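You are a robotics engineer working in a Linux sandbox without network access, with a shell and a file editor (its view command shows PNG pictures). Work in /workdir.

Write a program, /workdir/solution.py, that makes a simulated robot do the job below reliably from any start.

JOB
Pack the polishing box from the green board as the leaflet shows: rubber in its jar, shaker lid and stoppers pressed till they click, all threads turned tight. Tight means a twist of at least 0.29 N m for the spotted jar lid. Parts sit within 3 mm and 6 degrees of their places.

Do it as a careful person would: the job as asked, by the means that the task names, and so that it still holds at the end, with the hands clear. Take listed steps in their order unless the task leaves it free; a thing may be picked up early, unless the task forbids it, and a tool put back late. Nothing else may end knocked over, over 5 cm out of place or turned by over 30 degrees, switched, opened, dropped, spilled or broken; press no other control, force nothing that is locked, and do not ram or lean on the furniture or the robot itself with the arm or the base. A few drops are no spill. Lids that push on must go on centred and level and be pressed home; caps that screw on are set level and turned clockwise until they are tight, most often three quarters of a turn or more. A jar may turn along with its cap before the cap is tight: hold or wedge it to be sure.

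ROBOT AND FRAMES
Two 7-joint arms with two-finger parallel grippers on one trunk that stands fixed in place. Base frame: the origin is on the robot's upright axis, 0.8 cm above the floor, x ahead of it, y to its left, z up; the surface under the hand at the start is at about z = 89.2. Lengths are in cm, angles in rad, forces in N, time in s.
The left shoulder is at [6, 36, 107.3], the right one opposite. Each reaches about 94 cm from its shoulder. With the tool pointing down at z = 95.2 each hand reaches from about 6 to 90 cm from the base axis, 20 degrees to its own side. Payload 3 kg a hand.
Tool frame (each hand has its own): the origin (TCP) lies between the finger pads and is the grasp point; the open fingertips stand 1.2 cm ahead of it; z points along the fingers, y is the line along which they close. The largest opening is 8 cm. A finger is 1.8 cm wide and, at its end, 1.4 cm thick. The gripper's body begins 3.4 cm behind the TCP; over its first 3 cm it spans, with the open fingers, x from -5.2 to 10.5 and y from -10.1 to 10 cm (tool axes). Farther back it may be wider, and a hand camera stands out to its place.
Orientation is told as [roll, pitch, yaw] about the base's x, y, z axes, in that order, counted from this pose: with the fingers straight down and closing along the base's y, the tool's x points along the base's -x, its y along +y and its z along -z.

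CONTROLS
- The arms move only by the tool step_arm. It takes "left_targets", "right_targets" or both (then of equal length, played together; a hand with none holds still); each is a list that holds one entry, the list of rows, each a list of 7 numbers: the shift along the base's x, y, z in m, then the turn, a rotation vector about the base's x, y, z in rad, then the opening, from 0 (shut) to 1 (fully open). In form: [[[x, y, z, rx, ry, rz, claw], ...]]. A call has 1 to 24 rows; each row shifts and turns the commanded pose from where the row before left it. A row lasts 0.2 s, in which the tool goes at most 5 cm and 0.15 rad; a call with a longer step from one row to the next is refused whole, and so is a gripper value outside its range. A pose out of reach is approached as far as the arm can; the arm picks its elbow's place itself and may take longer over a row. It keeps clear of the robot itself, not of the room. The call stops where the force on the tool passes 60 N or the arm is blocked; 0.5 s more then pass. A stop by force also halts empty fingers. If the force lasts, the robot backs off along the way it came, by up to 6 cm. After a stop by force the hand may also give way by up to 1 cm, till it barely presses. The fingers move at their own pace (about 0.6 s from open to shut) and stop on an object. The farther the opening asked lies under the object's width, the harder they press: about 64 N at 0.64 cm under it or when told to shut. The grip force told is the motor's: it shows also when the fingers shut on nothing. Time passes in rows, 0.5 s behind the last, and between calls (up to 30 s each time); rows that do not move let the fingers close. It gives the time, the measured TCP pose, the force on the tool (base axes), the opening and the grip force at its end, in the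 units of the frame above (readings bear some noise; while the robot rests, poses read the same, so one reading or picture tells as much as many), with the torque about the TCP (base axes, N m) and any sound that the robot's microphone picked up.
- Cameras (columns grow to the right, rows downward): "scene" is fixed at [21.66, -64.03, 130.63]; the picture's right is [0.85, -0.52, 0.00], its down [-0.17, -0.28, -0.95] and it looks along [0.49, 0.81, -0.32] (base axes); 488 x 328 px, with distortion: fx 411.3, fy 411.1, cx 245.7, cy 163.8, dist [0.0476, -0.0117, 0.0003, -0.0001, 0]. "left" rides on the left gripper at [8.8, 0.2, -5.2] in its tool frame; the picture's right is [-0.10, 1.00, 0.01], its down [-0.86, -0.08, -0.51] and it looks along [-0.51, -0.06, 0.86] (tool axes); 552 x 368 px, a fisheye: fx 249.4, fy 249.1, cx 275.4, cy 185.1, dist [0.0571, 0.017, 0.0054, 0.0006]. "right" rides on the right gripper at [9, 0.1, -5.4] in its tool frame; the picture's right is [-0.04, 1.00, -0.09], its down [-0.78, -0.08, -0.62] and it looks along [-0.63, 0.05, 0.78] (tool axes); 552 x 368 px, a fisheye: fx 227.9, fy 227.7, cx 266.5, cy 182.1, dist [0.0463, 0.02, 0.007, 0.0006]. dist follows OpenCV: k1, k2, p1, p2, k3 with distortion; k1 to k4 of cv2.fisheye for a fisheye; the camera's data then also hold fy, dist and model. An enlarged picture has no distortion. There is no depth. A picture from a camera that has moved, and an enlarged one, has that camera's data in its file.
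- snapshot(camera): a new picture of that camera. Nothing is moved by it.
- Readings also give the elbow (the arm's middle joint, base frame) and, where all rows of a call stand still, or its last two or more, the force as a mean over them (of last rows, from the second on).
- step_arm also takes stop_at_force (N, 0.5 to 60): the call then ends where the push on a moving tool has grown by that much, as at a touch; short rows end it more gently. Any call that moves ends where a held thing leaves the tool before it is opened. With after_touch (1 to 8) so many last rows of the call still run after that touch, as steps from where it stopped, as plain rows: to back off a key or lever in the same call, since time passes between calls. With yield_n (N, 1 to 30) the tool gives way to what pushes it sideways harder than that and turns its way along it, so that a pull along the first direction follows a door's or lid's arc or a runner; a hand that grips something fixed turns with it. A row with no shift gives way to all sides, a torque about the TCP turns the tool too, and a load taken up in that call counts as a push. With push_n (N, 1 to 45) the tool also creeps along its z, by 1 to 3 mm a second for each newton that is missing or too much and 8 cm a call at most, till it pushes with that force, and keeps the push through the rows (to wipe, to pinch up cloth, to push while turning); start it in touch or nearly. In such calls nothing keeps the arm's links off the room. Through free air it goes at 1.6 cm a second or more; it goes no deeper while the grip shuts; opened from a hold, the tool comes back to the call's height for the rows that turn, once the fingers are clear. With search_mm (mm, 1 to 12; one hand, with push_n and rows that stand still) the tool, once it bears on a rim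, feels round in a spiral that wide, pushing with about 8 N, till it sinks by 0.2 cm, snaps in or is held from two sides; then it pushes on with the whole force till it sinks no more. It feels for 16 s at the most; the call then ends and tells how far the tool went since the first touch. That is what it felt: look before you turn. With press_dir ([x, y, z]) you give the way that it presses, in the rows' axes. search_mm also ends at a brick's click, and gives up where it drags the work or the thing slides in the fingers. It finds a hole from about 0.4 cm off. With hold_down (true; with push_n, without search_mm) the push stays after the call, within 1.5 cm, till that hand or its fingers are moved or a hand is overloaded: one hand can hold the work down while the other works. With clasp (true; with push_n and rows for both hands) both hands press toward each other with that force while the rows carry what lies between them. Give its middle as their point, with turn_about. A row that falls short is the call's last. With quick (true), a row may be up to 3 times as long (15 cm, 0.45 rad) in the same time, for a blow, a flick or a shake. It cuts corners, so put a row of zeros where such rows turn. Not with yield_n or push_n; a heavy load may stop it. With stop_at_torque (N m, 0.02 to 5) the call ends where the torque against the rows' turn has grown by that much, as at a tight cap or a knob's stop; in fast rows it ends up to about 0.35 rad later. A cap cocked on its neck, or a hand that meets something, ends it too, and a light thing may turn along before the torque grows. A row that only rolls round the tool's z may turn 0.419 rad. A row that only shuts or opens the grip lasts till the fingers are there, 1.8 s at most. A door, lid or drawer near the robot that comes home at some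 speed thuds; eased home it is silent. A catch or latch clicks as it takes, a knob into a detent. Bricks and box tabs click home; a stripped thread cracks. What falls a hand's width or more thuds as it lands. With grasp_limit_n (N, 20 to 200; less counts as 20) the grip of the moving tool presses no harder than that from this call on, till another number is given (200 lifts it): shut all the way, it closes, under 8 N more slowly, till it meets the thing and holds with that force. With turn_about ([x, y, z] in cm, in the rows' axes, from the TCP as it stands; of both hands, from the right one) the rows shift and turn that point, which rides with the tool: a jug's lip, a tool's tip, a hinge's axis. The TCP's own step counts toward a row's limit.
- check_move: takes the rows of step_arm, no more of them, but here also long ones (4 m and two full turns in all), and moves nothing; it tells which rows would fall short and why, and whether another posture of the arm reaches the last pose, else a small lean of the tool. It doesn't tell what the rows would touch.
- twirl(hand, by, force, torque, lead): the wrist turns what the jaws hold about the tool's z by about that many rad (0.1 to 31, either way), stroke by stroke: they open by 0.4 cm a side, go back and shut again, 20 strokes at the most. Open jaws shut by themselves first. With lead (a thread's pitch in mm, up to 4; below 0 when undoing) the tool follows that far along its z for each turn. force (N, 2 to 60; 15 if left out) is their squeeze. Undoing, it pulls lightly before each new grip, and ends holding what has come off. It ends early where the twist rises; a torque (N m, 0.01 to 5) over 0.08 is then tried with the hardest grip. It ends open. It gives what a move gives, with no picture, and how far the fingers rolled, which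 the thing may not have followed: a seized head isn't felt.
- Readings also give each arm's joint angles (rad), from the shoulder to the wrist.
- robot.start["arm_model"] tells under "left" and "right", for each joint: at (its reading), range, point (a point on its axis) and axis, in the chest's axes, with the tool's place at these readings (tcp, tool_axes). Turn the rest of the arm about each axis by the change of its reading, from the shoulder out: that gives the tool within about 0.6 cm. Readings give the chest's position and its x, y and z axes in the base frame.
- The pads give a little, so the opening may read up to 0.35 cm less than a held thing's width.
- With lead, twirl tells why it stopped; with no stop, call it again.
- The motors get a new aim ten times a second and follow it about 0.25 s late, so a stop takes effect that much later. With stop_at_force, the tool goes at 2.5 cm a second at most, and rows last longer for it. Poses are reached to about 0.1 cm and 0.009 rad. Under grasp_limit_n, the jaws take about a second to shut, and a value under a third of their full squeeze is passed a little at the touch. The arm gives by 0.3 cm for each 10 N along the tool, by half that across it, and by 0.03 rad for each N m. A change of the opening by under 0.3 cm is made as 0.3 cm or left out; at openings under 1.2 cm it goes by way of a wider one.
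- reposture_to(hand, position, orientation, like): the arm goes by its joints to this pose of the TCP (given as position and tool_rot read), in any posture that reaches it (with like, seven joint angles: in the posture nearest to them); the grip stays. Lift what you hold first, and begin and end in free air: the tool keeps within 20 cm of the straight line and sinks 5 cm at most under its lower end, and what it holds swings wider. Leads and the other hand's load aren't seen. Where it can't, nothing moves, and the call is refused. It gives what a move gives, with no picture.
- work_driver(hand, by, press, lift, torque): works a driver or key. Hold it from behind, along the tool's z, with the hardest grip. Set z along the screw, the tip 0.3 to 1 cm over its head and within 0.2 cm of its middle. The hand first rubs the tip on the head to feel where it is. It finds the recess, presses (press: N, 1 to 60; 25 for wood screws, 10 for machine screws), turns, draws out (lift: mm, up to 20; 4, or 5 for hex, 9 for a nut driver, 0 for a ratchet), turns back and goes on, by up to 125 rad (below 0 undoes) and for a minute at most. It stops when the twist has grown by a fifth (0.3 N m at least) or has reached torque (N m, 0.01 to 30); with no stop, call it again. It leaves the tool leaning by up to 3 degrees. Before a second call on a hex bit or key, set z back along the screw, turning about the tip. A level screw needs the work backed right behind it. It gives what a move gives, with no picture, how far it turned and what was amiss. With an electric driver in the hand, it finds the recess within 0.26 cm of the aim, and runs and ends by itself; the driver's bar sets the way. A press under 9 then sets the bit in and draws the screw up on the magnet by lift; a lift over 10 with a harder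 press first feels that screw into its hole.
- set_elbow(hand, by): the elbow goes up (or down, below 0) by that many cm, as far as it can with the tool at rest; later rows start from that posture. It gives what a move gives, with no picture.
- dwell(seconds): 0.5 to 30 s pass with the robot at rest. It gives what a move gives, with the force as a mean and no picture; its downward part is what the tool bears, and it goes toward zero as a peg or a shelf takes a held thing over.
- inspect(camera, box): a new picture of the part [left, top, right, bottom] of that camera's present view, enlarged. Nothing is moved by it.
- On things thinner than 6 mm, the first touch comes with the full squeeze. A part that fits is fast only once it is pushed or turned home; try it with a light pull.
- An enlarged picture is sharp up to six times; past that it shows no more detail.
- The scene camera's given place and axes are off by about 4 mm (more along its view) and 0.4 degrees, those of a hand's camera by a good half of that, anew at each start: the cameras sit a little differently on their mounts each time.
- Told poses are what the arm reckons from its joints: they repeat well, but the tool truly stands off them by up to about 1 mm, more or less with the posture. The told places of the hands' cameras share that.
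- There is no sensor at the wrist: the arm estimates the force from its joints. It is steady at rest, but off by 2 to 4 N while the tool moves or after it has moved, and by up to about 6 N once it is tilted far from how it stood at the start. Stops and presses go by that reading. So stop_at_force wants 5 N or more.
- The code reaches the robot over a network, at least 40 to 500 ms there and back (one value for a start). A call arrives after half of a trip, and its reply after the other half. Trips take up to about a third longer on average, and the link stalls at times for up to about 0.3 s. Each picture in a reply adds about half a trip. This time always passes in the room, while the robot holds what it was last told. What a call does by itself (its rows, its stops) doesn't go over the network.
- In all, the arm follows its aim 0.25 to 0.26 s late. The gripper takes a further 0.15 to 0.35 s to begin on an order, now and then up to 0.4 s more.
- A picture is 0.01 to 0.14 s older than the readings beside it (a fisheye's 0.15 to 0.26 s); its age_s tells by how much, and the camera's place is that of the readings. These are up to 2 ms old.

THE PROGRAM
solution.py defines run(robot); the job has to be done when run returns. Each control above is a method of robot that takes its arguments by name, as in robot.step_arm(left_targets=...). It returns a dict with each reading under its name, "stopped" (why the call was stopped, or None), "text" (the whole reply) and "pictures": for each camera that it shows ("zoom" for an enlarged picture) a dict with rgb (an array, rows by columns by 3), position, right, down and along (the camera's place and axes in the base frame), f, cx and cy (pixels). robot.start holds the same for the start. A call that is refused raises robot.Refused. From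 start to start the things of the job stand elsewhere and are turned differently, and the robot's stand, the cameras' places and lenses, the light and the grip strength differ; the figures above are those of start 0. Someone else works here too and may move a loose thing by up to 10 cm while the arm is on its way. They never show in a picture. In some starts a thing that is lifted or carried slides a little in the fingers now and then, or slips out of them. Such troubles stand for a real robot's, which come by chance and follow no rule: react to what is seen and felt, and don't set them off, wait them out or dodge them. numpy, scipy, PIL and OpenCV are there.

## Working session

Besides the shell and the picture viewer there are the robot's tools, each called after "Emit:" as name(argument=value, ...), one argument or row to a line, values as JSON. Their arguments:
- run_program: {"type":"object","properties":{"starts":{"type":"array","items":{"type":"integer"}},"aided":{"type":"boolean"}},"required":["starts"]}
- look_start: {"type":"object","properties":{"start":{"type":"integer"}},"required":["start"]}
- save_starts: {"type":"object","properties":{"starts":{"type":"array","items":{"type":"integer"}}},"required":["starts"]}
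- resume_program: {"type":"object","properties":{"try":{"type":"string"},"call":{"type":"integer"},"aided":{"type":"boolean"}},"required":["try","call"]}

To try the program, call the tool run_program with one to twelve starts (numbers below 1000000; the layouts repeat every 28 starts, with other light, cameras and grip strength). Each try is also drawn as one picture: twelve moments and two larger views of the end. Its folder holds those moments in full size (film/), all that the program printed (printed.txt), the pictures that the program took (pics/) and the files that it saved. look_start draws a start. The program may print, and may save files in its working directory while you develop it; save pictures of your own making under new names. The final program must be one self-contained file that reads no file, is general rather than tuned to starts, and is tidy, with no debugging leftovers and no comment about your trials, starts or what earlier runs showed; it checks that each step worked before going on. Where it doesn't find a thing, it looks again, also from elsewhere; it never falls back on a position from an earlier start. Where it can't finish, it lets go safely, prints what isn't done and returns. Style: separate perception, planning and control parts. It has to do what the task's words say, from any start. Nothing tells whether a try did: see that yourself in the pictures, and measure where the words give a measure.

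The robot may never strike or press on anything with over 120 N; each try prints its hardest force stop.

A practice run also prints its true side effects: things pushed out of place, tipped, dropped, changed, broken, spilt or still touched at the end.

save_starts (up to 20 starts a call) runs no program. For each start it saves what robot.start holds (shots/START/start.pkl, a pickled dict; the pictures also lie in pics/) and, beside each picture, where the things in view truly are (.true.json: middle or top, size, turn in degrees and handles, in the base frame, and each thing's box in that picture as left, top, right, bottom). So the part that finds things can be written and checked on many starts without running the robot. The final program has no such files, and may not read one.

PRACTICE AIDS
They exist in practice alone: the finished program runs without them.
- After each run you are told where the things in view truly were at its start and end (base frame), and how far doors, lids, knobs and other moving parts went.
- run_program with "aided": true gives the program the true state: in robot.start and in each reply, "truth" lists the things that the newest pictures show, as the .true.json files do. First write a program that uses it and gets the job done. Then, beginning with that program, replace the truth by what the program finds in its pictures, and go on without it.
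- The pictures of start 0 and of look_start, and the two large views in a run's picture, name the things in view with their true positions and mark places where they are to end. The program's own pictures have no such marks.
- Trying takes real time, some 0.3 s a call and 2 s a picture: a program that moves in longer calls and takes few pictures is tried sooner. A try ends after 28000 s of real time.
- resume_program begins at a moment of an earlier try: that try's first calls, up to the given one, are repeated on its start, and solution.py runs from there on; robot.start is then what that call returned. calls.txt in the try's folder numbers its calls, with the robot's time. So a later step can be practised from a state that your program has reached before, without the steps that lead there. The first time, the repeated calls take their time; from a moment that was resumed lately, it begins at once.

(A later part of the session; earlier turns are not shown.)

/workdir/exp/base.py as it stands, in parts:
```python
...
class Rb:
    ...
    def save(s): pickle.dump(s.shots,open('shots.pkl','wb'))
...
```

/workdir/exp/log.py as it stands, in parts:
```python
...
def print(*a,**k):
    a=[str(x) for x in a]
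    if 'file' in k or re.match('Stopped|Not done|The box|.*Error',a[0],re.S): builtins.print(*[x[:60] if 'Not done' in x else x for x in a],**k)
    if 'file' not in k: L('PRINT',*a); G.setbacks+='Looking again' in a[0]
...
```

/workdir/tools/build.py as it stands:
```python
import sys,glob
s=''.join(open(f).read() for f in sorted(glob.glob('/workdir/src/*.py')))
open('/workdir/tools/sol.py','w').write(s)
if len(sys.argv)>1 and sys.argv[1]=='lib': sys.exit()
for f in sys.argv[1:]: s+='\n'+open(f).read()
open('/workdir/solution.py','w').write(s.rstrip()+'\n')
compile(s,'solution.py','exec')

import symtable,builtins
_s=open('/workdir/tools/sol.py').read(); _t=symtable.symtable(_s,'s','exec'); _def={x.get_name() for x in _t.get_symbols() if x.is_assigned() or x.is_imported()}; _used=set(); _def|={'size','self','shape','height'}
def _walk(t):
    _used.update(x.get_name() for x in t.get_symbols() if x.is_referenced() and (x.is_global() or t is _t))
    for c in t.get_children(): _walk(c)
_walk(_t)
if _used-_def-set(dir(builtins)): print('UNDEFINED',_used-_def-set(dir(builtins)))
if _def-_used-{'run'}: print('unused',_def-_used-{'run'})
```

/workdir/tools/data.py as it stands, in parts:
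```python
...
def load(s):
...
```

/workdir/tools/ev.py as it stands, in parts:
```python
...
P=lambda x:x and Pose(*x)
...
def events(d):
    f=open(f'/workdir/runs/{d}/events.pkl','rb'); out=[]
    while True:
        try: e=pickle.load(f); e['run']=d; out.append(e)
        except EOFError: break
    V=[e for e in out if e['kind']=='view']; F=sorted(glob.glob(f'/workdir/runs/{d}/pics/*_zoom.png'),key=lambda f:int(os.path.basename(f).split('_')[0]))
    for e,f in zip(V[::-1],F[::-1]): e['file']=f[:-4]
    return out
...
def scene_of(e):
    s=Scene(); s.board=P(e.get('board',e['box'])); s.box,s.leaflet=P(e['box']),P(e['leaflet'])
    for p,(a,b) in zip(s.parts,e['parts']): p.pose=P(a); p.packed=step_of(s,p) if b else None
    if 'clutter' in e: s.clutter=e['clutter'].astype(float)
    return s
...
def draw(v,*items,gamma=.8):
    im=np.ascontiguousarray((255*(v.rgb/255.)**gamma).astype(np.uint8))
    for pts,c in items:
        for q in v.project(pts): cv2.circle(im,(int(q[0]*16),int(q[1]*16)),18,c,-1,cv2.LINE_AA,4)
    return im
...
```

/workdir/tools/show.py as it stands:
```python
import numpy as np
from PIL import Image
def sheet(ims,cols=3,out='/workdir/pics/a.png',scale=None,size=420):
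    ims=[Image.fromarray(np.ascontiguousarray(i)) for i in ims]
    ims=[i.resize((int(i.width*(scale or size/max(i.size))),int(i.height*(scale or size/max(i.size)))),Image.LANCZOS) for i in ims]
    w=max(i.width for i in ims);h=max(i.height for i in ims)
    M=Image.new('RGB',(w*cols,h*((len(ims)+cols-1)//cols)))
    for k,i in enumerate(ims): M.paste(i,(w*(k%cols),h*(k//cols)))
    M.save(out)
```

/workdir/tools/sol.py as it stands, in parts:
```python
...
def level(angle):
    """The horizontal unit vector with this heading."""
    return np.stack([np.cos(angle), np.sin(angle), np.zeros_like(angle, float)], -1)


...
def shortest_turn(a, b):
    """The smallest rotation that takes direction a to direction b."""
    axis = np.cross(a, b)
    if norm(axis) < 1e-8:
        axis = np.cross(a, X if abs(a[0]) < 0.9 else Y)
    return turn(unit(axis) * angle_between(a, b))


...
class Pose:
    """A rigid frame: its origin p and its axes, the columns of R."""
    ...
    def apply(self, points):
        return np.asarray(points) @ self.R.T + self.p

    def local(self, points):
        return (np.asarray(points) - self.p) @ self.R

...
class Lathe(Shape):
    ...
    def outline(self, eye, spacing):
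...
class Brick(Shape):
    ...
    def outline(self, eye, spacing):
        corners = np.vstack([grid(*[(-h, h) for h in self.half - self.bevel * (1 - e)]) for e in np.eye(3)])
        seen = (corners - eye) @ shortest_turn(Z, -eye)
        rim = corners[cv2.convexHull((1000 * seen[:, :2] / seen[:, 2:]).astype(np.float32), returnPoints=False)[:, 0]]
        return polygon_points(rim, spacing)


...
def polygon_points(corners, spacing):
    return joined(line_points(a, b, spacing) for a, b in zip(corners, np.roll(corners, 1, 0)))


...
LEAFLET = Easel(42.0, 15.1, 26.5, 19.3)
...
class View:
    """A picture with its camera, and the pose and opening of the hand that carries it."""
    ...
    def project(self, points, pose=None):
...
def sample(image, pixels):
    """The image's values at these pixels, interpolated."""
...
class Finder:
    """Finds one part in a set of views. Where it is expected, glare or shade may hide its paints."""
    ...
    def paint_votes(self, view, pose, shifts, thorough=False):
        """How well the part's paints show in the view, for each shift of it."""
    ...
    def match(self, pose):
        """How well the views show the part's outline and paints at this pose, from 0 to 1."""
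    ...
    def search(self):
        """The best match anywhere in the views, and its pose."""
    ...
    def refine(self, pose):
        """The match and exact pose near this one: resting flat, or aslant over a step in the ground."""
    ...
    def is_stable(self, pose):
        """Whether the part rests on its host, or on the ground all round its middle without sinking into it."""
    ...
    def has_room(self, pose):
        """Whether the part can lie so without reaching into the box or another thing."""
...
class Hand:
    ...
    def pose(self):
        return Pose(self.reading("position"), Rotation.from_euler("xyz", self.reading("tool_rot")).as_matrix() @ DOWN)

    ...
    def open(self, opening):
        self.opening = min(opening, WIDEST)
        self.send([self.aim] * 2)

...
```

```bash
cd /workdir && cat exp/log.py tools/ev.py tools/resume.py tools/lg.py tools/mont.py; cat tools/sm.py
```

```text
# ---- dev harness ----
import pickle,time,traceback,builtins,base64,zlib
cv2.setNumThreads(1)
TN={'stone polish bottle':'polish bottle','stone spirit bottle':'spirit bottle','stone oil bottle':'oil bottle','small rubber jar':'jar','small polishing rubber':'rubber','pumice shaker':'shaker','short polish brush':'brush','small cork block':'cork block','cork stopper':'stopper'}
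class G: log=None; n=0; t=0; truth={}; packer=None; ev=None; depth=0; texts=set(); fresh=[]
def L(*a): print(' '*G.depth+' '.join(str(x) for x in a),file=G.log)
def r2(v,d=2): return [round(float(x),d)+0 for x in v]
def note_truth(T):
    out=[]; G.fresh=T
    for t in T:
        name=TN.get(t['name'],t['name']); c=np.array(t['centre'])
        if name=='stopper':
            old=[k for k in G.truth if k.startswith('stopper')]
            near=[k for k in old if norm(np.array(G.truth[k]['centre'])-c)<1.2]
            gone=[k for k in old if all(norm(np.array(G.truth[k]['centre'])-u['centre'])>=1.2 for u in T if u['name']==t['name'])]
            name=near[0] if near else f'stopper{len(old)}' if len(old)<3 else min(gone or old,key=lambda k:(-G.truth[k].get('moved',0) if G.truth[k].get('moved',0)>G.n-8 else 0,norm(np.array(G.truth[k]['centre'])-c)))
        o=G.truth.get(name); t=dict(t); G.truth[name]=t
        t['ref']=o['ref'] if o else (c,t.get('tilt',0)); t['moved']=o['moved'] if o else 0
        if norm(t['ref'][0]-c)>.15 or abs(t['ref'][1]-t.get('tilt',0))>2:
            t['ref']=(c,t.get('tilt',0)); t['moved']=G.n; out.append(f"{name}@{t['centre']} y{t.get('yaw')} t{t.get('tilt',0)}")
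    return out
def sw(r,h,least=22):
    a=G.packer.body.arms[h]; T=Pose(r[h+'_position'],Rotation.from_euler('xyz',r[h+'_tool_rot']).as_matrix()@DOWN); w=a.postures(*stack([T])).wrist[0]-a.shoulder
    el=np.array(r[h+'_elbow'])-a.shoulder; u=unit(w); el-=u*(el@u); up=unit(Z-u*u[2]); s=np.degrees(np.arctan2(el@np.cross(up,u),el@up))
    return [f"SW{s:.0f} ez{r[h+'_elbow'][2]:.0f} q{r2(r[h+'_joint angles'],1)}"]*int(abs(s)>=least)
class Proxy:
    def __init__(s,r): s.r=r; s.start=r.start; s.Refused=r.Refused
    def __getattr__(s,k):
        def f(**a):
            try: r=getattr(s.r,k)(**a)
            except s.r.Refused as e: G.n+=1; L(G.n,k,'REFUSED',e); raise
            G.n+=1; G.t=r.get('t',G.t); mv=note_truth(r.get('truth') or [])
            if k=='step_arm':
                h='left' if 'left_targets' in a else 'right'; o={x:v for x,v in a.items() if 'targets' not in x and x!='press_dir'}
                extra=[l for l in r['text'].split('\n') if not re.match(r'(t:|left_|right_|chest|left joints|right joints|hardest press|stops so far)',l)]
                L(f"{G.n} {G.t:.0f}s {h[0]}{len(a[h+'_targets'][0])}",r[h+'_position'],r2(r[h+'_tool_rot']),'F',r2(r[h+'_ft_force'],0),'Mz',r[h+'_moment'][2],'w',r[h+'_grip_width'],o or '','|'.join(extra)[:230],*mv,*sw(r,h))
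            elif k in ('set_elbow','reposture_to'): L(G.n,k,r[a['hand']+'_position'],*sw(r,a['hand'],0),*mv,r['stopped'] or '')
            elif k=='check_move':
                if 'every row is in reach' not in r['text']: L(G.n,'check',r['text'][:200].replace('\n','|'))
            else: L(G.n,k,*mv)
            return r
        return f
pp=lambda P:None if P is None else (P.p,P.R)
def state():
    k=G.packer; s=k.scene
    return dict(n=G.n,box=pp(s.box),board=pp(s.board),leaflet=pp(s.leaflet),parts=[(pp(p.pose),bool(p.packed)) for p in s.parts],done=[STEPS.index(x) for x in s.done],
      hands={n:(pp(h.aim),h.opening,pp(h.lens_offset)) for n,h in k.body.hands.items()},truth=dict(G.truth))
def event(kind,**a): pickle.dump(dict(kind=kind,**state(),**a),G.ev); G.ev.flush()
def err(part,pose=None):
    pose=pose or part.pose
    if pose is None: return f'{part.kind.name}: none'
    T=[t for n,t in G.truth.items() if n.rstrip('012')==part.kind.name]; s=f'{part.kind.name}: {r2(pose.p)} tilt {np.degrees(angle_between(pose.axis,Z)):.0f}'
    if T: t=min(T,key=lambda t:norm(pose.p-t['centre'])); s+=f" err {r2(pose.p-t['centre'])} true tilt {t.get('tilt',0)}"
    return s
def hook(cls,name,before=None,after=None):
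    f=getattr(cls,name) if cls else globals()[name]
    def g(*a,**k):
        if before: L('>',name,before(*a,**k))
        G.depth+=1; G.stack.append(name)
        try: r=f(*a,**k)
        except Setback as e: L('!',name,e); raise
        finally: G.depth-=1; G.stack.pop()
        if after: L('<',name,after(r,*a,**k))
        return r
    setattr(cls,name,g) if cls else globals().__setitem__(name,g)
MAXSET=7; G.setbacks=0; G.stack=[]; G.carry=None
lean=lambda P:int(np.degrees(angle_between(P.axis,-Z))+.5)*(1 if P.R[2,0]>=0 else -1)
def _adv(k,p):
    if G.setbacks>=MAXSET: raise Setback('dev limit')
    event('advance',clutter=k.scene.clutter.astype(np.float32),readings={x:v for x,v in k.body.hands['left'].readings.items() if x!='pictures'}); return f'=========== {[s.name for s in p]} call {G.n} t {G.t:.0f} cpu {time.process_time():.0f}'
def _run(c):
    G.carry=c; m=c.move; return f'{err(c.part)} {c.hand.name} leans {[lean(r.tool) for r in m.reaches]} w {m.grasp.width if m.grasp else "DRAG"} at {m.grasp and r2(m.grasp.tool.p)} cost {m.cost:.1f} to {r2(m.seat.pose.p)} {"SEAT" if m.seat.step else "rest"}'
def _pic(v,h,*a):
    c=G.carry; event('view',hand=h.name,tool=pp(v.tool),opening=v.opening,scale=v.scale,stack=list(G.stack),part=c and c.scene.parts.index(c.part),held=c and pp(getattr(c,"held",None)),step=c and c.move.seat.step and STEPS.index(c.move.seat.step))
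_p=Hand.picture
def _picture(h,*a): v=_p(h,*a); _pic(v,h); return v
Hand.picture=_picture
hook(Packer,'advance',_adv)
hook(Carry,'run',_run,lambda r,c:err(c.part))
hook(Drag,'run',_run,lambda r,c:err(c.part))
hook(Carry,'take',None,lambda r,c:err(c.part))
hook(Carry,'regard',None,lambda v,c,*a:err(c.part,c.hand.pose*c.held)+f' match {Finder(c.scene,c.part,[v],True).match(v.tool*c.held):.2f}')
hook(Carry,'lower',lambda c,s,p:r2(p.p),lambda r,c,s,p:f'{r} left {c.hand.pose.p[2]-p.p[2]:.2f}')
hook(Carry,'set_aside',lambda c:'')
hook(None,'sighted_place',None,lambda r,sc,s,v:r2(r.p-s.pose.p))
hook(Lookout,'locate',lambda l,p:err(p),lambda r,l,p:err(p))
hook(Lookout,'follow_box',None,lambda r,l:f"{r2(l.scene.box.p)} true {G.truth.get('fitted polishing box',{}).get('centre')} board {r2(l.scene.board.apply(.2*Y))} true {G.truth.get('baize work board',{}).get('centre')}")
hook(Closer,'tighten',None,lambda r,c,*w:f"{r and round(r,2)} {r2(w[0],0)} rel {G.truth and (G.truth['spotted jar lid']['yaw']-G.truth['jar']['yaw'])%360}")
hook(Closer,'take_lid',None,lambda r,c:f"grip {r[0].reading('grip_force')}")
hook(Lookout,'review',lambda l:'')
hook(Lookout,'confirm',None,lambda r,l,p,*a:err(p))
hook(Finder,'shows_down',None,lambda r,f,s,*_:f'{r} '+(f.kind.name+' ')*('review' in G.stack)+str(r2([f.match(f.fit(f.part.pose.shifted(z*Z),(.1,.1,.1,.02,.02,.02))) for z in (0,s)])))
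hook(Lookout,'survey',None,lambda r,l,*a:'\n'.join([f"box {r2(l.scene.box.p)} {np.degrees(heading_of(l.scene.box.R[:,0])):.1f} true {[(t['centre'],t['yaw']) for n,t in G.truth.items() if 'box' in n]} clutter {len(l.scene.clutter)}"]+[err(p) for p in l.scene.parts]))
for n in ('press','screw'): hook(Closer,n,lambda c:err(c.part),lambda r,c:f'{r} '+err(c.part))
def print(*a,**k):
    a=[str(x) for x in a]
    if 'file' in k or re.match('Stopped|Not done|The box|.*Error',a[0],re.S): builtins.print(*[x[:60] if 'Not done' in x else x for x in a],**k)
    if 'file' not in k: L('PRINT',*a); G.setbacks+='Looking again' in a[0]
_i=Packer.__init__
def _init(k,robot):
    _i(k,robot); G.packer=k
    if RESUME:
        S=RESUME; P=lambda x:x and Pose(*x); s=k.scene; s.board=P(S.get('board',S['box'])); s.box,s.leaflet,s.clutter=P(S['box']),P(S['leaflet']),S['clutter'].astype(float); G.n=S['n']; G.truth=S['truth']
        for p,(a,b) in zip(s.parts,S['parts']): p.pose=P(a); p.packed=min((x for x in STEPS if x.kind is p.kind),key=lambda x:norm((s.box*x.place).p-p.pose.p)) if b else None
        for n,h in k.body.hands.items(): a,h.opening,o=S['hands'][n]; h.aim,h.lens_offset=P(a),P(o); h.readings.update(S['readings'])
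        k.lookout.survey=lambda *a:None
        if S.get('count'):
            adv=k.advance; left=[S['count']]
            def limited(p):
                if not left[0]: raise Setback('enough')
                left[0]-=1; return adv(p)
            k.advance=limited
Packer.__init__=_init
RESUME=None
_main=run
def run(robot):
    G.log=open('log.txt','w',buffering=1); G.ev=open('events.pkl','wb'); p=Proxy(robot)
    if RESUME: p.start=RESUME['start']
    else: note_truth(robot.start.get('truth') or [])
    pickle.dump(dict(p.start),open('start.pkl','wb'))
    try: _main(p)
    except Exception: L(traceback.format_exc()); print(traceback.format_exc()[-200:])
    L('END',G.n,G.t,'cpu',time.process_time()); event('end')
_t=Closer.twist
def _tw(h,a,r,**o):
    v=_t(h,a,r,**o)
    if r==2: G.tw.append(round(float(v),2))
    return v
Closer.twist=staticmethod(_tw); G.tw=[]
_ti=Closer.tighten
def _tig(s,*w):
    G.tw=[]; r=_ti(s,*w); L('BOX',G.tw); return r
Closer.tighten=_tig
hook(Closer,'wedge',None,lambda r,c,h,*a:f"BOX {lean(h.pose)} {r2(h.reading('moment'))} {r2(h.force,0)} {r2(h.pose.p)}")
import sys,pickle,glob,json,os
sys.path.insert(0,'/workdir/tools')
from sol import *
from show import sheet
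from PIL import Image
cv2.setNumThreads(1); np.set_printoptions(precision=2,suppress=True,linewidth=200)
P=lambda x:x and Pose(*x)
ALLSTEPS=STEPS
def step_of(s,p): return min((x for x in STEPS if x.kind is p.kind),key=lambda x:norm((s.box*x.place).p-p.pose.p))
def events(d):
    f=open(f'/workdir/runs/{d}/events.pkl','rb'); out=[]
    while True:
        try: e=pickle.load(f); e['run']=d; out.append(e)
        except EOFError: break
    V=[e for e in out if e['kind']=='view']; F=sorted(glob.glob(f'/workdir/runs/{d}/pics/*_zoom.png'),key=lambda f:int(os.path.basename(f).split('_')[0]))
    for e,f in zip(V[::-1],F[::-1]): e['file']=f[:-4]
    return out
def runs(*pats): return [os.path.basename(d) for p in pats for d in sorted(glob.glob(f'/workdir/runs/{p}*')) if os.path.exists(d+'/events.pkl')]
def scene_of(e):
    s=Scene(); s.board=P(e.get('board',e['box'])); s.box,s.leaflet=P(e['box']),P(e['leaflet'])
    for p,(a,b) in zip(s.parts,e['parts']): p.pose=P(a); p.packed=step_of(s,p) if b else None
    if 'clutter' in e: s.clutter=e['clutter'].astype(float)
    return s
def view_of(e):
    b=e['file']; d=json.load(open(b+'.json')); d=d.get('camera',d) if 'position' not in d else d
    d['rgb']=np.array(Image.open(b+'.png').convert('RGB')); v=View(d,e['hand'],P(e['tool']),e['opening']); v.scale=e['scale']; v.pose=v.told*P(e['hands'][e['hand']][2]); return v
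def true_of(e,part,near=None):
    T=[t for n,t in e['truth'].items() if n.rstrip('012')==part.kind.name]
    return min(T,key=lambda t:norm((near if near is not None else part.pose.p)-t['centre']))
def draw(v,*items,gamma=.8):
    im=np.ascontiguousarray((255*(v.rgb/255.)**gamma).astype(np.uint8))
    for pts,c in items:
        for q in v.project(pts): cv2.circle(im,(int(q[0]*16),int(q[1]*16)),18,c,-1,cv2.LINE_AA,4)
    return im
def arms_of(d):
    st=pickle.load(open(f'/workdir/runs/{d}/start.pkl','rb')); return {h:ArmModel(st['arm_model'][h],np.array(st['chest position'])) for h in HANDS}
"""resume.py RUNDIR CALL [count]: builds a solution that takes up the state saved at the advance with that call number"""
import sys,pickle,base64,zlib,subprocess,numpy as np
def events(d):
    f=open(f'/workdir/runs/{d}/events.pkl','rb')
    while True:
        try: yield pickle.load(f)
        except EOFError: return
if __name__=='__main__':
    d,n=sys.argv[1],int(sys.argv[2])
    S=[e for e in events(d) if e['kind']=='advance' and e['n']==n][0]
    S['start']=pickle.load(open(f'/workdir/runs/{d}/start.pkl','rb')); S['count']=int(sys.argv[3]) if len(sys.argv)>3 else 0
    for p in S['start']['pictures'].values(): p['rgb']=np.zeros_like(p['rgb'])
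    open('/tmp/res.py','w').write(f"RESUME=pickle.loads(zlib.decompress(base64.b64decode({base64.b64encode(zlib.compress(pickle.dumps(S)))!r})))\n")
    subprocess.run(['python3','/workdir/tools/build.py','/workdir/exp/log.py','/tmp/res.py',*sys.argv[4:]])
"""lg.py RUN a b : compact log between calls a and b"""
import sys,re,glob
d=glob.glob(f'/workdir/runs/{sys.argv[1]}')[0]; a,b=int(sys.argv[2]),int(sys.argv[3]); n=0; full=len(sys.argv)>4
for l in open(d+'/log.txt'):
    m=re.match(r' *(\d+) ',l)
    if m: n=int(m[1])
    if a<=n<=b:
        l=l.strip()
        for p,q in ((r"stopped in row (\d+) \(\w+ hand\): the force on the tool changed by as much as was asked","TOUCH@\\1"),(r"; the commanded pose now lies on the row's line, as far along as the tool got",""),(r"\{'stop_at_force': 6.0\}","sf"),(r"stopped in row \d+ \(\w+ hand\): ",""),(r"\.0\b",""),(", ",","),("'",""),(r"the \w+ tool went since the first touch","went"),("true tilt","tt"),(r" \d+s "," "),(r"; the commanded pose[^|]*","")): l=re.sub(p,q,l)
        if not full:
            if re.match(r'\d+ inspect$',l) or re.match(r'\d+ [lr]2 .* w [\d.]+$',l): continue
            l=re.sub(r' Mz \S+','',l)
        print(l[:250])
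import sys,glob
from PIL import Image, ImageDraw
def mont(files,cols,out,scale=1.0,rot=0,label=True):
    ims=[Image.open(f).convert('RGB') for f in files]
    ims=[i.rotate(rot).resize((int(i.width*scale),int(i.height*scale)),Image.LANCZOS) for i in ims]
    w=max(i.width for i in ims);h=max(i.height for i in ims)
    M=Image.new('RGB',(w*cols,h*((len(ims)+cols-1)//cols)))
    for k,i in enumerate(ims):
        if label: ImageDraw.Draw(i).text((2,2),'/'.join(files[k].replace('/pics','').split('/')[-2:]),fill=(255,255,0))
        M.paste(i,(w*(k%cols),h*(k//cols)))
    M.save(out)
if __name__=='__main__':
    mont(sys.argv[4:],int(sys.argv[1]),'/workdir/pics/a.png',float(sys.argv[2]),int(sys.argv[3]))
"""sm.py RUNS: one line a carry"""
import sys,re,glob
for p in sys.argv[1:]:
  for d in sorted(glob.glob(f'/workdir/runs/{p}*')):
    print('==',d[14:]); rows=[]; n=0
    for l in open(d+'/log.txt'):
        if m:=re.search(r'> advance.* call (\d+)',l): n=m[1]
        elif m:=re.search(r'> run (.*?):.* (left|right) leans (\[.*?\]) w (\S+) .*cost (\S+) .* (SEAT|rest)',l): rows.append([f"{n} {m[1].split()[-1] if 'bottle' not in m[1] else m[1].split()[0]} {m[2][0]}{m[3].replace(' ','')}{'' if m[6]=='SEAT' else ' rest'}",''])
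        elif not rows:
            if m:=re.search(r'> locate (.*?):',l): print(' doubt',m[1],end=';')
        elif m:=re.search(r'< lower (\w+) left (\S+)',l): rows[-1][1]+=f' F{m[2]}' if m[1]=='False' else ''
        elif m:=re.search(r'< tighten (\S+)',l): rows[-1][1]+=' '+m[1]
        elif m:=re.search(r'< take_lid grip (\d+)',l): rows[-1][1]+='' if ' g' in rows[-1][1] else ' g'+m[1]
        elif 'leant on' in l: rows[-1][1]+=' LEANT'
        elif 'passed its limit' in l: rows[-1][1]+=' LIMIT'
        elif 'shows_down False' in l: rows[-1][1]+='?'
        elif 'search_mm' in l: rows[-1][1]+='s'
        elif 'left the tool' in l: rows[-1][1]+=' SLIP'
        elif m:=re.search(r'PRINT (.*)',l): rows[-1][1]+=' !'+re.sub('the |Looking again: |Planning anew: ','',m[1])[:60]
        elif 'Traceback' in l: rows[-1][1]+=' CRASH'
        elif m:=re.search(r'heard: (?!snap)(\w+)',l): rows[-1][1]+=' '+m[1]
    print(' | '.join(a+b if b or 'rest' in a else '.' for a,b in rows), '|', l.strip()[:30])
```

```bash
cd /workdir && cut -c1-60 runs/042_start159/calls.txt | sed -n 480,602p | awk '{printf "%s:%s:%s ", $1,$2,substr($4,1,5)}'; echo; F=$(ls runs/042_start159/pics/*_zoom.png | awk -F/ '{split($NF,a,"_"); if (a[1]+0>=480) print}'); echo $F | wc -w; ./py tools/mont.py 7 0.42 0 $F; python3 -c "
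from PIL import Image; print(Image.open('/workdir/pics/a.png').size)"
```

```text
480:884.3:step_ 481:884.4:inspe 482:884.9:inspe 483:885.9:check 484:889.2:step_ 485:889.3:inspe 486:889.5:check 487:891.3:step_ 488:891.3:inspe 489:891.6:check 490:895.1:step_ 491:895.2:inspe 492:899.8:check 493:904.7:step_ 494:904.8:inspe 495:905.0:check 496:907.6:step_ 497:907.6:inspe 498:908.0:check 499:910.9:step_ 500:911.0:inspe 501:922.0:step_ 502:922.2:check 503:927.5:step_ 504:927.6:inspe 505:927.8:check 506:930.8:step_ 507:930.9:inspe 508:931.1:check 509:934.0:step_ 510:934.1:inspe 511:945.4:step_ 512:945.6:check 513:950.0:step_ 514:950.0:inspe 515:950.3:check 516:952.8:step_ 517:952.9:inspe 518:953.1:check 519:956.7:step_ 520:956.7:inspe 521:967.0:step_ 522:967.2:check 523:972.6:step_ 524:972.6:inspe 525:972.9:check 526:975.2:step_ 527:975.3:inspe 528:975.5:check 529:978.9:step_ 530:978.9:inspe 531:989.1:step_ 532:989.4:check 533:993.1:step_ 534:993.2:inspe 535:993.4:check 536:996.4:step_ 537:996.5:inspe 538:996.7:check 539:1000.3:step_ 540:1001.9:set_e 541:1001.9:inspe 542:1004.9:check 543:1009.7:step_ 544:1009.8:inspe 545:1010.0:check 546:1011.8:step_ 547:1011.8:inspe 548:1012.0:check 549:1015.6:step_ 550:1015.7:inspe 551:1025.3:step_ 552:1026.5:set_e 553:1026.7:check 554:1030.5:step_ 555:1030.5:inspe 556:1030.8:check 557:1033.9:step_ 558:1034.0:inspe 559:1034.2:check 560:1037.2:step_ 561:1037.2:inspe 562:1045.2:step_ 563:1045.4:check 564:1050.0:step_ 565:1050.0:inspe 566:1050.3:check 567:1052.9:step_ 568:1052.9:inspe 569:1053.2:check 570:1055.9:step_ 571:1056.0:inspe 572:1063.9:step_ 573:1064.1:check 574:1069.5:step_ 575:1070.4:step_ 576:1070.5:inspe 577:1070.7:check 578:1073.5:step_ 579:1073.5:inspe 580:1073.8:check 581:1076.1:step_ 582:1076.2:inspe 583:1082.5:check 584:1084.7:step_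 585:1084.7:inspe 586:1085.0:check 587:1087.3:step_ 588:1087.4:inspe 589:1087.6:check 590:1091.8:step_ 591:1091.8:inspe 592:1097.6:check 593:1102.2:step_ 594:1102.2:inspe 595:1102.5:check 596:1105.0:step_ 597:1105.1:inspe 598:1105.4:check 599:1108.3:step_ 600:1108.4:inspe 601:1119.6:step_ 602:1120.8:step_ 
50
(1617, 1848)
```

View /workdir/pics/a.png

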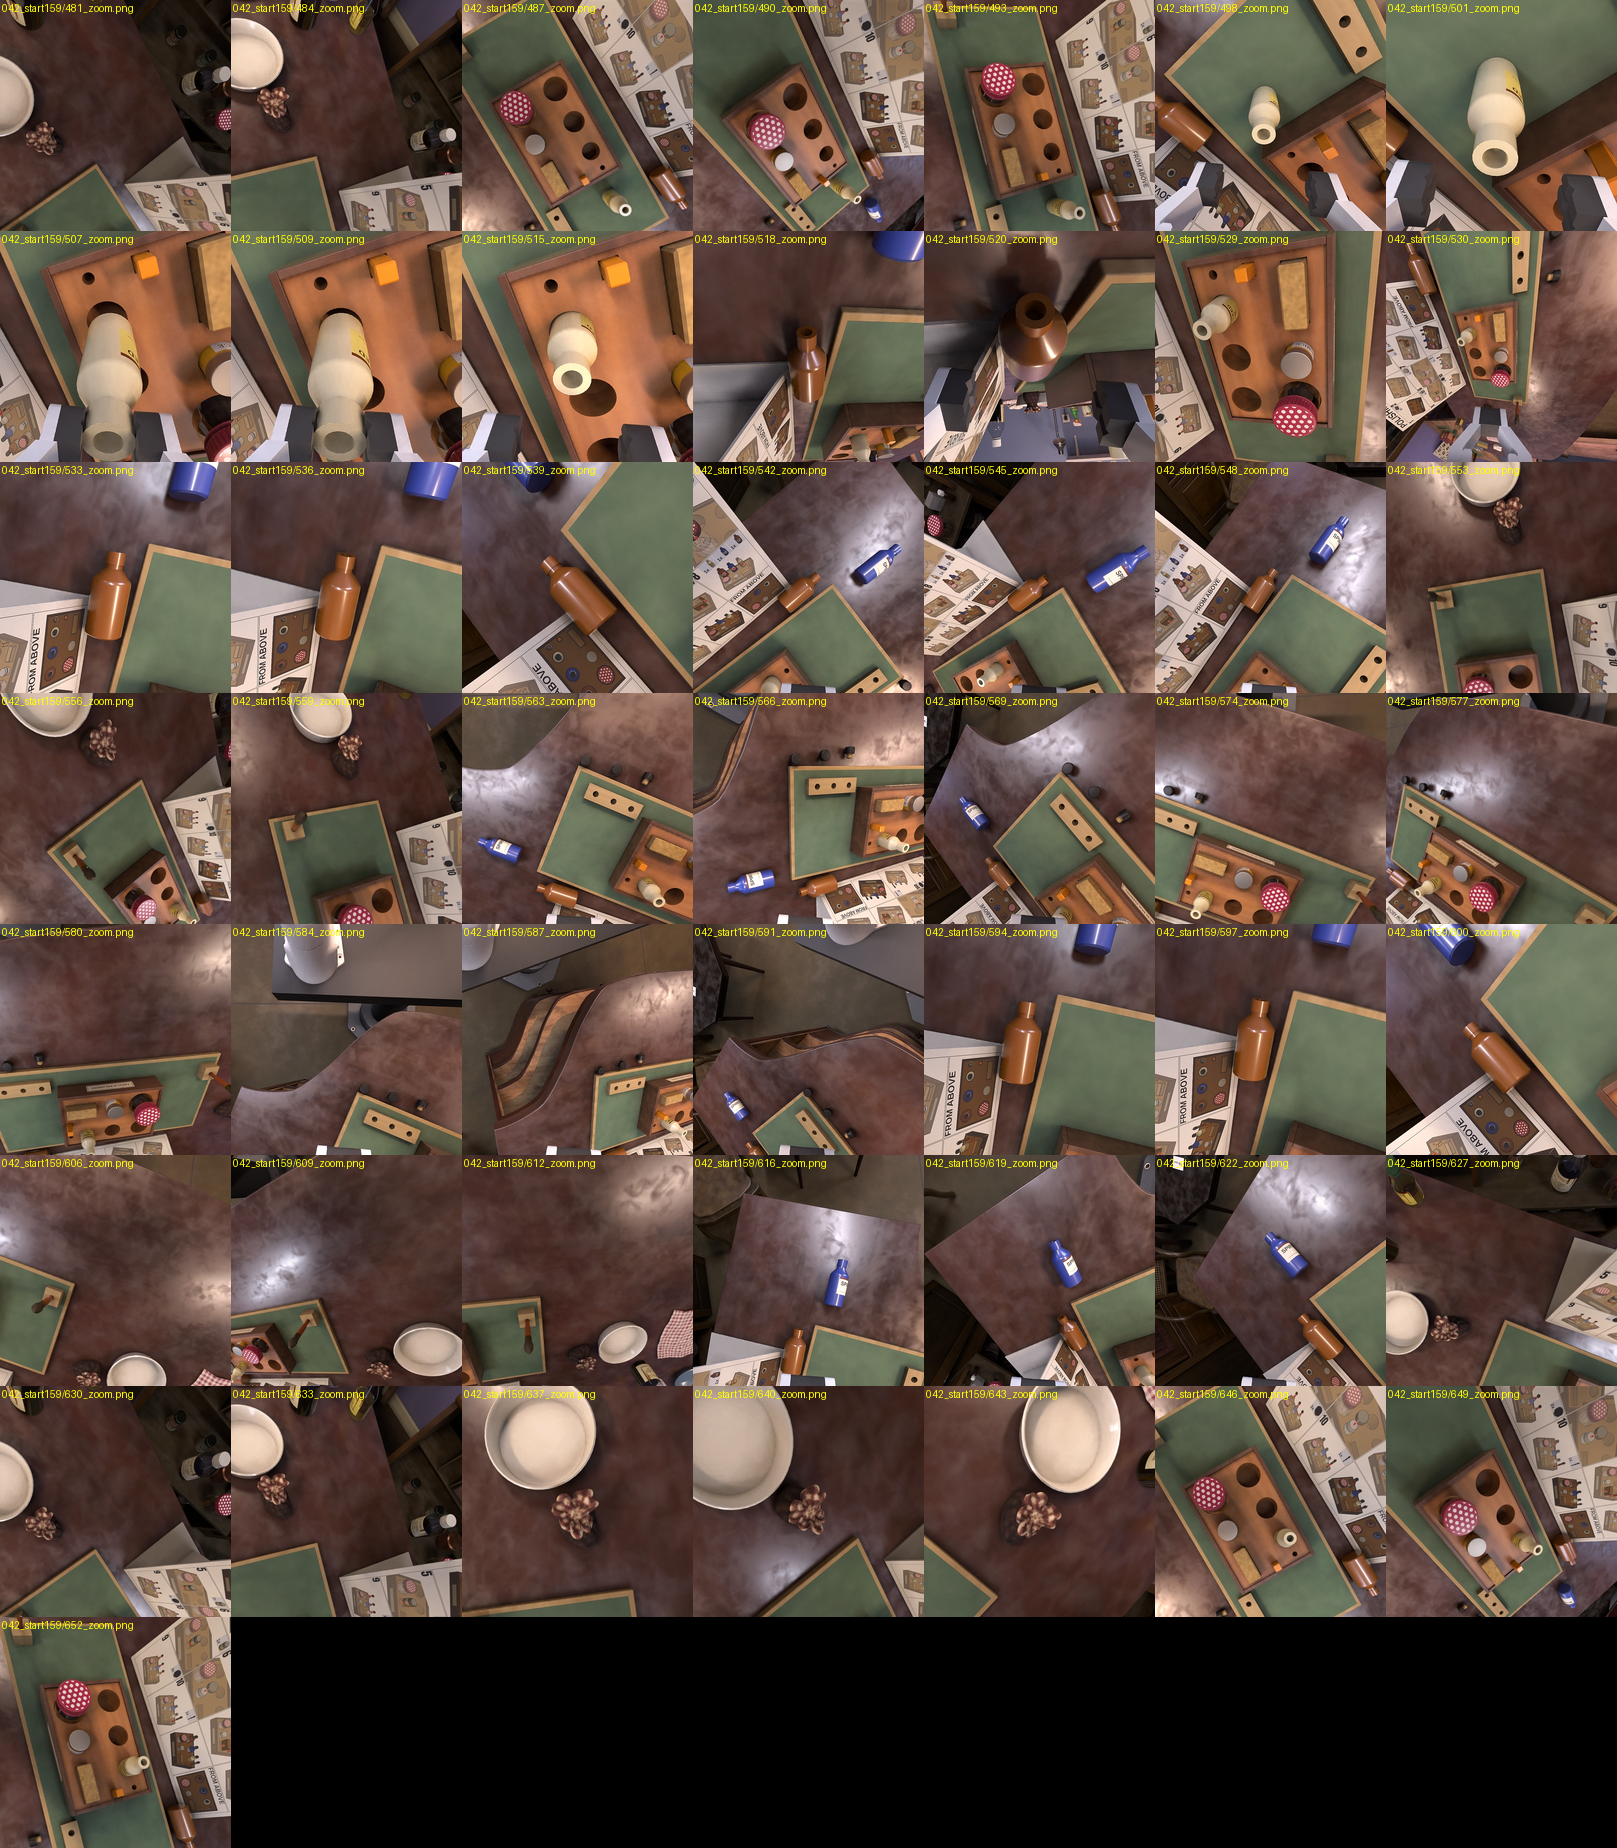

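```bash
cd /workdir && cp solution.py bak/final_v1.py && ./py tools/build.py exp/log.py
```

```text
(no output)
```

Emit:
run_program(
  starts=[159,163,155,156],
  aided=true,
)

```text
start 159: the program ran to its end; ended at 1021 s after 588 calls; force stops 0; side effects: none; picture: runs/043_start159/film.png
truly, at the start (base frame, cm): stone polish bottle middle [67.7, -23.9, 96.8], turned 120.0 degrees; stone spirit bottle middle [63.4, -38.8, 92.7], turned 162.0 degrees; stone oil bottle middle [63.9, -16.2, 96.8], turned -139.0 degrees; small rubber jar middle [81.1, 15.1, 95.3], turned -23.0 degrees; small polishing rubber middle [67.3, 18.4, 94.6], turned 33.0 degrees; pumice shaker middle [90.1, 25.0, 92.9], turned -112.0 degrees; short polish brush middle [66.1, 28.5, 98.2], turned 108.0 degrees; shellac stick middle [56.5, -12.0, 92.6], turned 136.0 degrees; small cork block middle [52.8, -22.1, 94.1], turned -175.0 degrees; cork stopper middle [45.1, -13.9, 91.8], turned 31.0 degrees; cork stopper middle [46.7, -7.5, 91.8], turned -110.0 degrees; cork stopper middle [43.7, -20.3, 91.8], turned -21.0 degrees; spotted jar lid middle [78.1, 25.4, 92.6], turned -55.0 degrees; shaker lid middle [71.5, 36.7, 91.3], turned -85.0 degrees; fitted polishing box middle [66.1, 1.5, 94.4], turned -109.0 degrees; baize work board middle [66.3, 1.5, 92.6], turned -109.0 degrees
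truly, at the end (base frame, cm): stone polish bottle middle [72.7, 7.5, 98.0], turned 21.0 degrees; stone spirit bottle middle [70.4, 0.6, 98.0], turned 87.0 degrees; stone oil bottle middle [68.3, -5.8, 98.0], turned -118.0 degrees; small rubber jar middle [64.9, 9.7, 97.5], turned 168.0 degrees; small polishing rubber middle [64.9, 9.8, 97.2], turned -25.0 degrees; pumice shaker middle [62.2, 3.2, 96.7], turned -61.0 degrees; short polish brush middle [67.3, -9.6, 99.3], turned 147.0 degrees; shellac stick middle [63.1, -8.3, 96.5], turned -19.0 degrees; small cork block middle [59.6, -3.8, 96.5], turned -109.0 degrees; cork stopper middle [72.7, 7.5, 103.0], turned -58.0 degrees; cork stopper middle [68.3, -5.8, 103.0], turned 147.0 degrees; cork stopper middle [70.4, 0.6, 103.0], turned -157.0 degrees; spotted jar lid middle [64.9, 9.7, 100.6], turned -14.0 degrees; shaker lid middle [62.2, 3.2, 98.7], turned -175.0 degrees
The box is packed.

start 163: the program ran to its end; ended at 1891 s after 843 calls; force stops 0; side effects: none; picture: runs/043_start163/film.png
truly, at the start (base frame, cm): stone polish bottle middle [67.1, -20.2, 96.9], turned -47.0 degrees; stone spirit bottle middle [68.5, -25.0, 96.9], turned -85.0 degrees; stone oil bottle middle [59.0, -13.9, 96.9], turned 52.0 degrees; small rubber jar middle [73.2, 17.6, 95.4], turned 143.0 degrees; small polishing rubber middle [84.7, 26.2, 93.5], turned -98.0 degrees; pumice shaker middle [67.0, 21.9, 94.2], turned -119.0 degrees; short polish brush middle [59.6, 28.0, 98.3], turned -5.0 degrees; shellac stick middle [54.1, -13.6, 92.6], turned 146.0 degrees; small cork block middle [47.7, -29.6, 92.1], turned 131.0 degrees; cork stopper middle [46.5, -8.1, 93.1], turned 79.0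 degrees; cork stopper middle [42.7, -23.7, 93.1], turned 9.0 degrees; cork stopper middle [63.8, -30.5, 91.9], turned 99.0 degrees; spotted jar lid middle [77.5, 28.8, 92.2], turned -170.0 degrees; shaker lid middle [65.2, 38.5, 91.3], turned -42.0 degrees; fitted polishing box middle [61.9, 1.2, 94.5], turned -104.0 degrees; baize work board middle [62.1, 1.1, 92.7], turned -104.0 degrees
truly, at the end (base frame, cm): stone polish bottle middle [68.2, 7.4, 98.1], turned -53.0 degrees; stone spirit bottle middle [66.4, 0.3, 98.1], turned -20.0 degrees; stone oil bottle middle [64.7, -6.1, 98.1], turned 59.0 degrees; small rubber jar middle [60.2, 9.0, 97.6], turned 87.0 degrees; small polishing rubber middle [60.1, 9.0, 97.3], turned 84.0 degrees; pumice shaker middle [58.0, 2.4, 96.8], turned 157.0 degrees; short polish brush middle [64.2, -10.0, 99.4], turned -126.0 degrees; shellac stick middle [59.8, -8.9, 96.6], turned 165.0 degrees; small cork block middle [56.0, -4.7, 96.6], turned -105.0 degrees; cork stopper middle [68.2, 7.4, 103.1], turned -45.0 degrees; cork stopper middle [66.4, 0.3, 103.1], turned 34.0 degrees; cork stopper middle [64.7, -6.1, 103.1], turned 154.0 degrees; spotted jar lid middle [60.2, 9.0, 100.6], turned -39.0 degrees; shaker lid middle [58.0, 2.4, 98.8], turned -117.0 degrees
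The box is packed.

start 155: the program ran to its end; ended at 1493 s after 714 calls; force stops 0; side effects: none; picture: runs/043_start155/film.png
truly, at the start (base frame, cm): stone polish bottle middle [75.5, -6.0, 95.9], turned 136.0 degrees; stone spirit bottle middle [74.6, -13.3, 95.9], turned 16.0 degrees; stone oil bottle middle [70.1, -3.3, 95.9], turned -142.0 degrees; small rubber jar middle [90.2, 33.9, 94.4], turned 12.0 degrees; small polishing rubber middle [77.6, 42.5, 93.7], turned -58.0 degrees; pumice shaker middle [71.2, 32.7, 93.2], turned -123.0 degrees; short polish brush middle [72.7, 41.0, 97.3], turned -58.0 degrees; shellac stick middle [66.1, -4.8, 91.6], turned 134.0 degrees; small cork block middle [66.7, -18.2, 91.1], turned 13.0 degrees; cork stopper middle [57.0, -12.5, 90.9], turned 78.0 degrees; cork stopper middle [58.8, 6.4, 92.1], turned 67.0 degrees; cork stopper middle [54.5, -1.0, 90.9], turned -177.0 degrees; spotted jar lid middle [82.5, 35.1, 91.7], turned -86.0 degrees; shaker lid middle [98.6, 38.6, 90.3], turned -6.0 degrees; fitted polishing box middle [74.1, 14.1, 93.5], turned -106.0 degrees; baize work board middle [74.3, 14.0, 91.7], turned -106.0 degrees
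truly, at the end (base frame, cm): stone polish bottle middle [80.5, 20.3, 97.1], turned 180.0 degrees; stone spirit bottle middle [78.4, 13.3, 97.1], turned 150.0 degrees; stone oil bottle middle [76.6, 6.9, 97.1], turned -88.0 degrees; small rubber jar middle [72.4, 22.0, 96.6], turned 54.0 degrees; small polishing rubber middle [72.6, 22.0, 96.3], turned -112.0 degrees; pumice shaker middle [70.2, 15.4, 95.8], turned 141.0 degrees; short polish brush middle [75.9, 2.8, 98.4], turned 99.0 degrees; shellac stick middle [71.7, 4.1, 95.6], turned -16.0 degrees; small cork block middle [67.9, 8.3, 95.6], turned -106.0 degrees; cork stopper middle [76.6, 6.9, 102.1], turned 32.0 degrees; cork stopper middle [80.5, 20.3, 102.1], turned 11.0 degrees; cork stopper middle [78.4, 13.3, 102.1], turned 57.0 degrees; spotted jar lid middle [72.4, 22.0, 99.6], turned -54.0 degrees; shaker lid middle [70.2, 15.4, 97.8], turned 48.0 degrees
The box is packed.

start 156: the program ran to its end; ended at 1247 s after 647 calls; force stops 0; side effects: none; picture: runs/043_start156/film.png
truly, at the start (base frame, cm): stone polish bottle middle [58.2, -37.0, 97.0], turned -39.0 degrees; stone spirit bottle middle [52.5, -45.5, 97.0], turned -152.0 degrees; stone oil bottle middle [49.9, -41.4, 97.0], turned 37.0 degrees; small rubber jar middle [76.6, -9.1, 95.5], turned 63.0 degrees; small polishing rubber middle [71.1, 13.1, 93.6], turned 19.0 degrees; pumice shaker middle [68.2, 2.4, 94.3], turned -122.0 degrees; short polish brush middle [66.7, 7.2, 98.4], turned 30.0 degrees; shellac stick middle [50.2, -32.9, 92.7], turned 95.0 degrees; small cork block middle [40.5, -39.4, 94.3], turned 147.0 degrees; cork stopper middle [38.8, -30.0, 92.0], turned 91.0 degrees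; cork stopper middle [44.5, -32.0, 93.6], turned 82.0 degrees; cork stopper middle [41.6, -21.5, 92.0], turned -68.0 degrees; spotted jar lid middle [90.5, -1.2, 91.6], turned 101.0 degrees; shaker lid middle [76.1, 3.4, 92.6], turned -128.0 degrees; fitted polishing box middle [61.8, -19.4, 94.6], turned -119.0 degrees; baize work board middle [61.9, -19.5, 92.8], turned -119.0 degrees
truly, at the end (base frame, cm): stone polish bottle middle [69.4, -14.8, 98.2], turned -19.0 degrees; stone spirit bottle middle [65.9, -21.1, 98.2], turned -122.0 degrees; stone oil bottle middle [62.5, -26.9, 98.2], turned 64.0 degrees; small rubber jar middle [62.1, -11.3, 97.7], turned 27.0 degrees; small polishing rubber middle [61.9, -11.4, 97.4], turned -179.0 degrees; pumice shaker middle [58.3, -17.1, 96.9], turned -151.0 degrees; short polish brush middle [61.0, -30.7, 99.5], turned 31.0 degrees; shellac stick middle [57.0, -28.5, 96.7], turned -30.0 degrees; small cork block middle [54.4, -23.4, 96.7], turned -120.0 degrees; cork stopper middle [65.9, -21.1, 103.2], turned 142.0 degrees; cork stopper middle [69.4, -14.8, 103.2], turned 92.0 degrees; cork stopper middle [62.5, -26.9, 103.2], turned -179.0 degrees; spotted jar lid middle [62.1, -11.3, 100.7], turned 61.0 degrees; shaker lid middle [58.3, -17.1, 98.9], turned -68.0 degrees
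The box is packed.
```

```bash
cd /workdir && ./py tools/sm.py 043; grep -n "PRINT\|> locate\|< locate" runs/043_start163/log.txt | cut -c1-200; grep -n "> run polish\|PRINT" runs/043_start159/log.txt | cut -c1-220
```

```text
== 043_start155
 doubt stopper;. | 85 rubber l[7,7] !rubber is not where it was. | 103 shaker l[7,8] rest | 129 rubber l[0,0,23,-68] rest | 184 rubber l[30,-60]? | 220 lid l[0,0] g49 1.01 | . | 328 brush l[-45,45] rest | 356 lid l[43,32] rest | . | 405 spirit r[0,0] rest | 438 polish r[7,8] rest | . | 499 block r[-22,68,0,0] rest | . | . | . | . | . | . | . | 682 brush l[-27,60] !The box is packed. | END 714 1492.9 cpu 196.6169134
== 043_start156
 doubt stopper;. | . | 128 lid r[43,40] rest | 155 lid r[38,37] g34 0.57 | . | . | 290 stick r[0,0,45,-45] rest | . | . | . | . | . | . | . | 468 stopper l[45,-23,45,-45] rest | 508 stopper r[45,-45]s F0.91s F0.90s F0.94s F0.93 !stopper did not go into its place. | 579 stopper r[45,-45]s | 615 brush r[-7,-7] !The box is packed. | END 647 1247.2 cpu 160.6642161
== 043_start159
. | . | 102 lid l[0,0] g31 0.73 | . | . | 240 stick r[0,0,45,-45] rest | . | 296 block l[0,0]? | . | . | 373 spirit r[7,8,45,-45] rest | . | 417 stopper l[0,0] SLIP !left arm stopped on its way. | . | . | . | 554 brush l[-8,-8] !The box is packed. | END 588 1021.3 cpu 116.3710957
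== 043_start163
 doubt oil bottle; doubt stopper; doubt stopper; doubt stopper;. | . | 237 lid l[5,23] g36 0.65 | . | . | 379 polish r[7,8] rest | 408 stick r[37,-53]ss F1.43 | 441 block r[0,0,-23,68] rest | . | . | . | . | . | . | 607 stopper r[-12,-15,30,-60] rest !stopper is not where it was. | . | 806 brush l[7,8] !The box is packed. | END 843 1890.7 cpu 324.1557736
38: > locate oil bottle: [59.05, -13.94, 96.92] tilt 0 err [0.05, -0.04, 0.02] true tilt 0
45: < locate oil bottle: [59.07, -13.93, 96.91] tilt 0 err [0.07, -0.03, 0.01] true tilt 0
46: > locate stopper: [46.52, -8.12, 93.07] tilt 0 err [0.02, -0.02, -0.03] true tilt 0
53: < locate stopper: [46.54, -8.11, 93.06] tilt 0 err [0.04, -0.01, -0.04] true tilt 0
54: > locate stopper: [42.72, -23.74, 93.08] tilt 0 err [0.02, -0.04, -0.02] true tilt 0
138: < locate stopper: [42.74, -23.65, 93.05] tilt 0 err [0.04, 0.05, -0.05] true tilt 0
139: > locate stopper: [63.79, -30.53, 91.88] tilt 0 err [-0.01, -0.03, -0.02] true tilt 0
146: < locate stopper: [72.48, -15.63, 91.84] tilt 90 err [8.68, 14.87, -0.06] true tilt 0
437: > locate polish bottle: [35.81, -28.33, 95.69] tilt 0 err [0.01, -0.13, -0.01] true tilt 0
445: < locate polish bottle: [35.81, -28.26, 95.71] tilt 0 err [0.01, -0.06, 0.01] true tilt 0
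524: > locate cork block: [47.39, -31.44, 92.09] tilt 90 err [-0.01, 0.06, -0.01] true tilt 90
531: < locate cork block: [47.37, -31.52, 92.07] tilt 90 err [-0.03, -0.02, -0.03] true tilt 90
754: PRINT Looking again: the stopper is not where it was.
762: > locate stopper: [72.48, -15.63, 91.84] tilt 90 err [8.68, 14.87, -0.06] true tilt 0
876: < locate stopper: [63.83, -30.53, 91.84] tilt 0 err [0.03, -0.03, -0.06] true tilt 0
969:PRINT The box is packed.
432: > run polish bottle: [67.69, -23.98, 96.83] tilt 0 err [-0.01, -0.08, 0.03] true tilt 0 right leans [-15, -15] w 2.06 at [-0.09, 0.0, 4.64] cost 1.0 to [72.81, 7.38, 98.03] SEAT
574: PRINT Looking again: the left arm stopped on its way.
783:PRINT The box is packed.
```

```bash
cd /workdir && cat > exp/f159.py <<'E'
from ev import *
E=events('043_start159'); e=[x for x in E if x['kind']=='advance']
e=[x for x in e if len(x['done'])==7][0]
s=scene_of(e); part=s.parts[2]
print(part.kind.name,'leaflet',s.board.local(s.leaflet.p), [ (t['centre'],t['yaw']) for n,t in e['truth'].items() if 'leaf' in n], s.leaflet.p)
def V(n,dist):
    b=f'/workdir/runs/042_start159/pics/{n}_zoom'; d=json.load(open(b+'.json')); d=d.get('camera',d) if 'position' not in d else d
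    d['rgb']=np.array(Image.open(b+'.png').convert('RGB')); v=View(d,'right',None,0,dist); v.pose=v.told*P(e['hands']['right'][2]); return v
vs=[V(n,30) for n in (533,536,539)]
f=Finder(s,part,vs); sc,pose=f.search(); print(sc,pose and pose.p)
ax=-level(np.radians(-106)); 
for sg in (1,-1):
  g=Pose([74,-24.9,93],shortest_turn(Z,sg*ax)); sc,p=f.refine(g); print(sc,p.p,p.axis,f.has_room(p),f.is_stable(p),f.match(p),[ (f.outline(v,p)[2],f.paint_votes(v,p,np.zeros((1,3)),True)) for v in vs])
  if sg==-1:
    ims=[draw(v,(f.outline(v,p)[0],(0,255,0)),(s.leaflet.apply(polygon_points(LEAFLET.corners,.3)[0]),(0,0,255))) for v in vs]
    Image.fromarray(np.hstack(ims)).save('pics/a.png')
    for v in vs:
        c=sample(v.rgb.astype(np.float32),v.project(p.apply(np.array([[0,0,-3.5],[0,0,-1],[0,0,2.]]))+2*Z)); print(c, cv2.cvtColor(c[None],cv2.COLOR_RGB2HSV))
E
./py exp/f159.py
```

```text
polish bottle leaflet [-0.   23.74 12.35] [([90.4, -6.9, 104.0], -109.0)] [ 88.48  -6.35 104.28]
0.0 None
0.3526162848473124 [ 74.01 -24.9   93.02] [0.28 0.96 0.  ] True True 0.3526162848473124 [(np.float64(0.8476190476190476), array([0.72])), (np.float64(0.9099099099099099), array([0.84])), (np.float64(0.8636363636363636), array([0.66]))]
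1.1326122328664137 [ 74.02 -24.92  93.01] [-0.28 -0.96 -0.  ] False True 1.1326122328664137 [(np.float64(0.7857142857142857), array([0.93])), (np.float64(0.8260869565217391), array([0.94])), (np.float64(0.7047619047619048), array([0.98]))]
[[165.25  91.25  45.95]
 [165.78  93.    49.78]
 [154.5   88.46  48.68]] [[[ 22.78   0.72 165.25]
  [ 22.35   0.7  165.78]
  [ 22.56   0.68 154.5 ]]]
[[163.25  90.25  43.25]
 [159.97  87.97  41.73]
 [155.91  92.38  62.16]] [[[ 23.5    0.74 163.25]
  [ 23.46   0.74 159.97]
  [ 19.34   0.6  155.91]]]
[[140.55  81.56  49.55]
 [139.43  83.82  55.97]
 [124.09  69.84  30.3 ]] [[[ 21.11   0.65 140.55]
  [ 20.03   0.6  139.43]
  [ 25.29   0.76 124.09]]]
```

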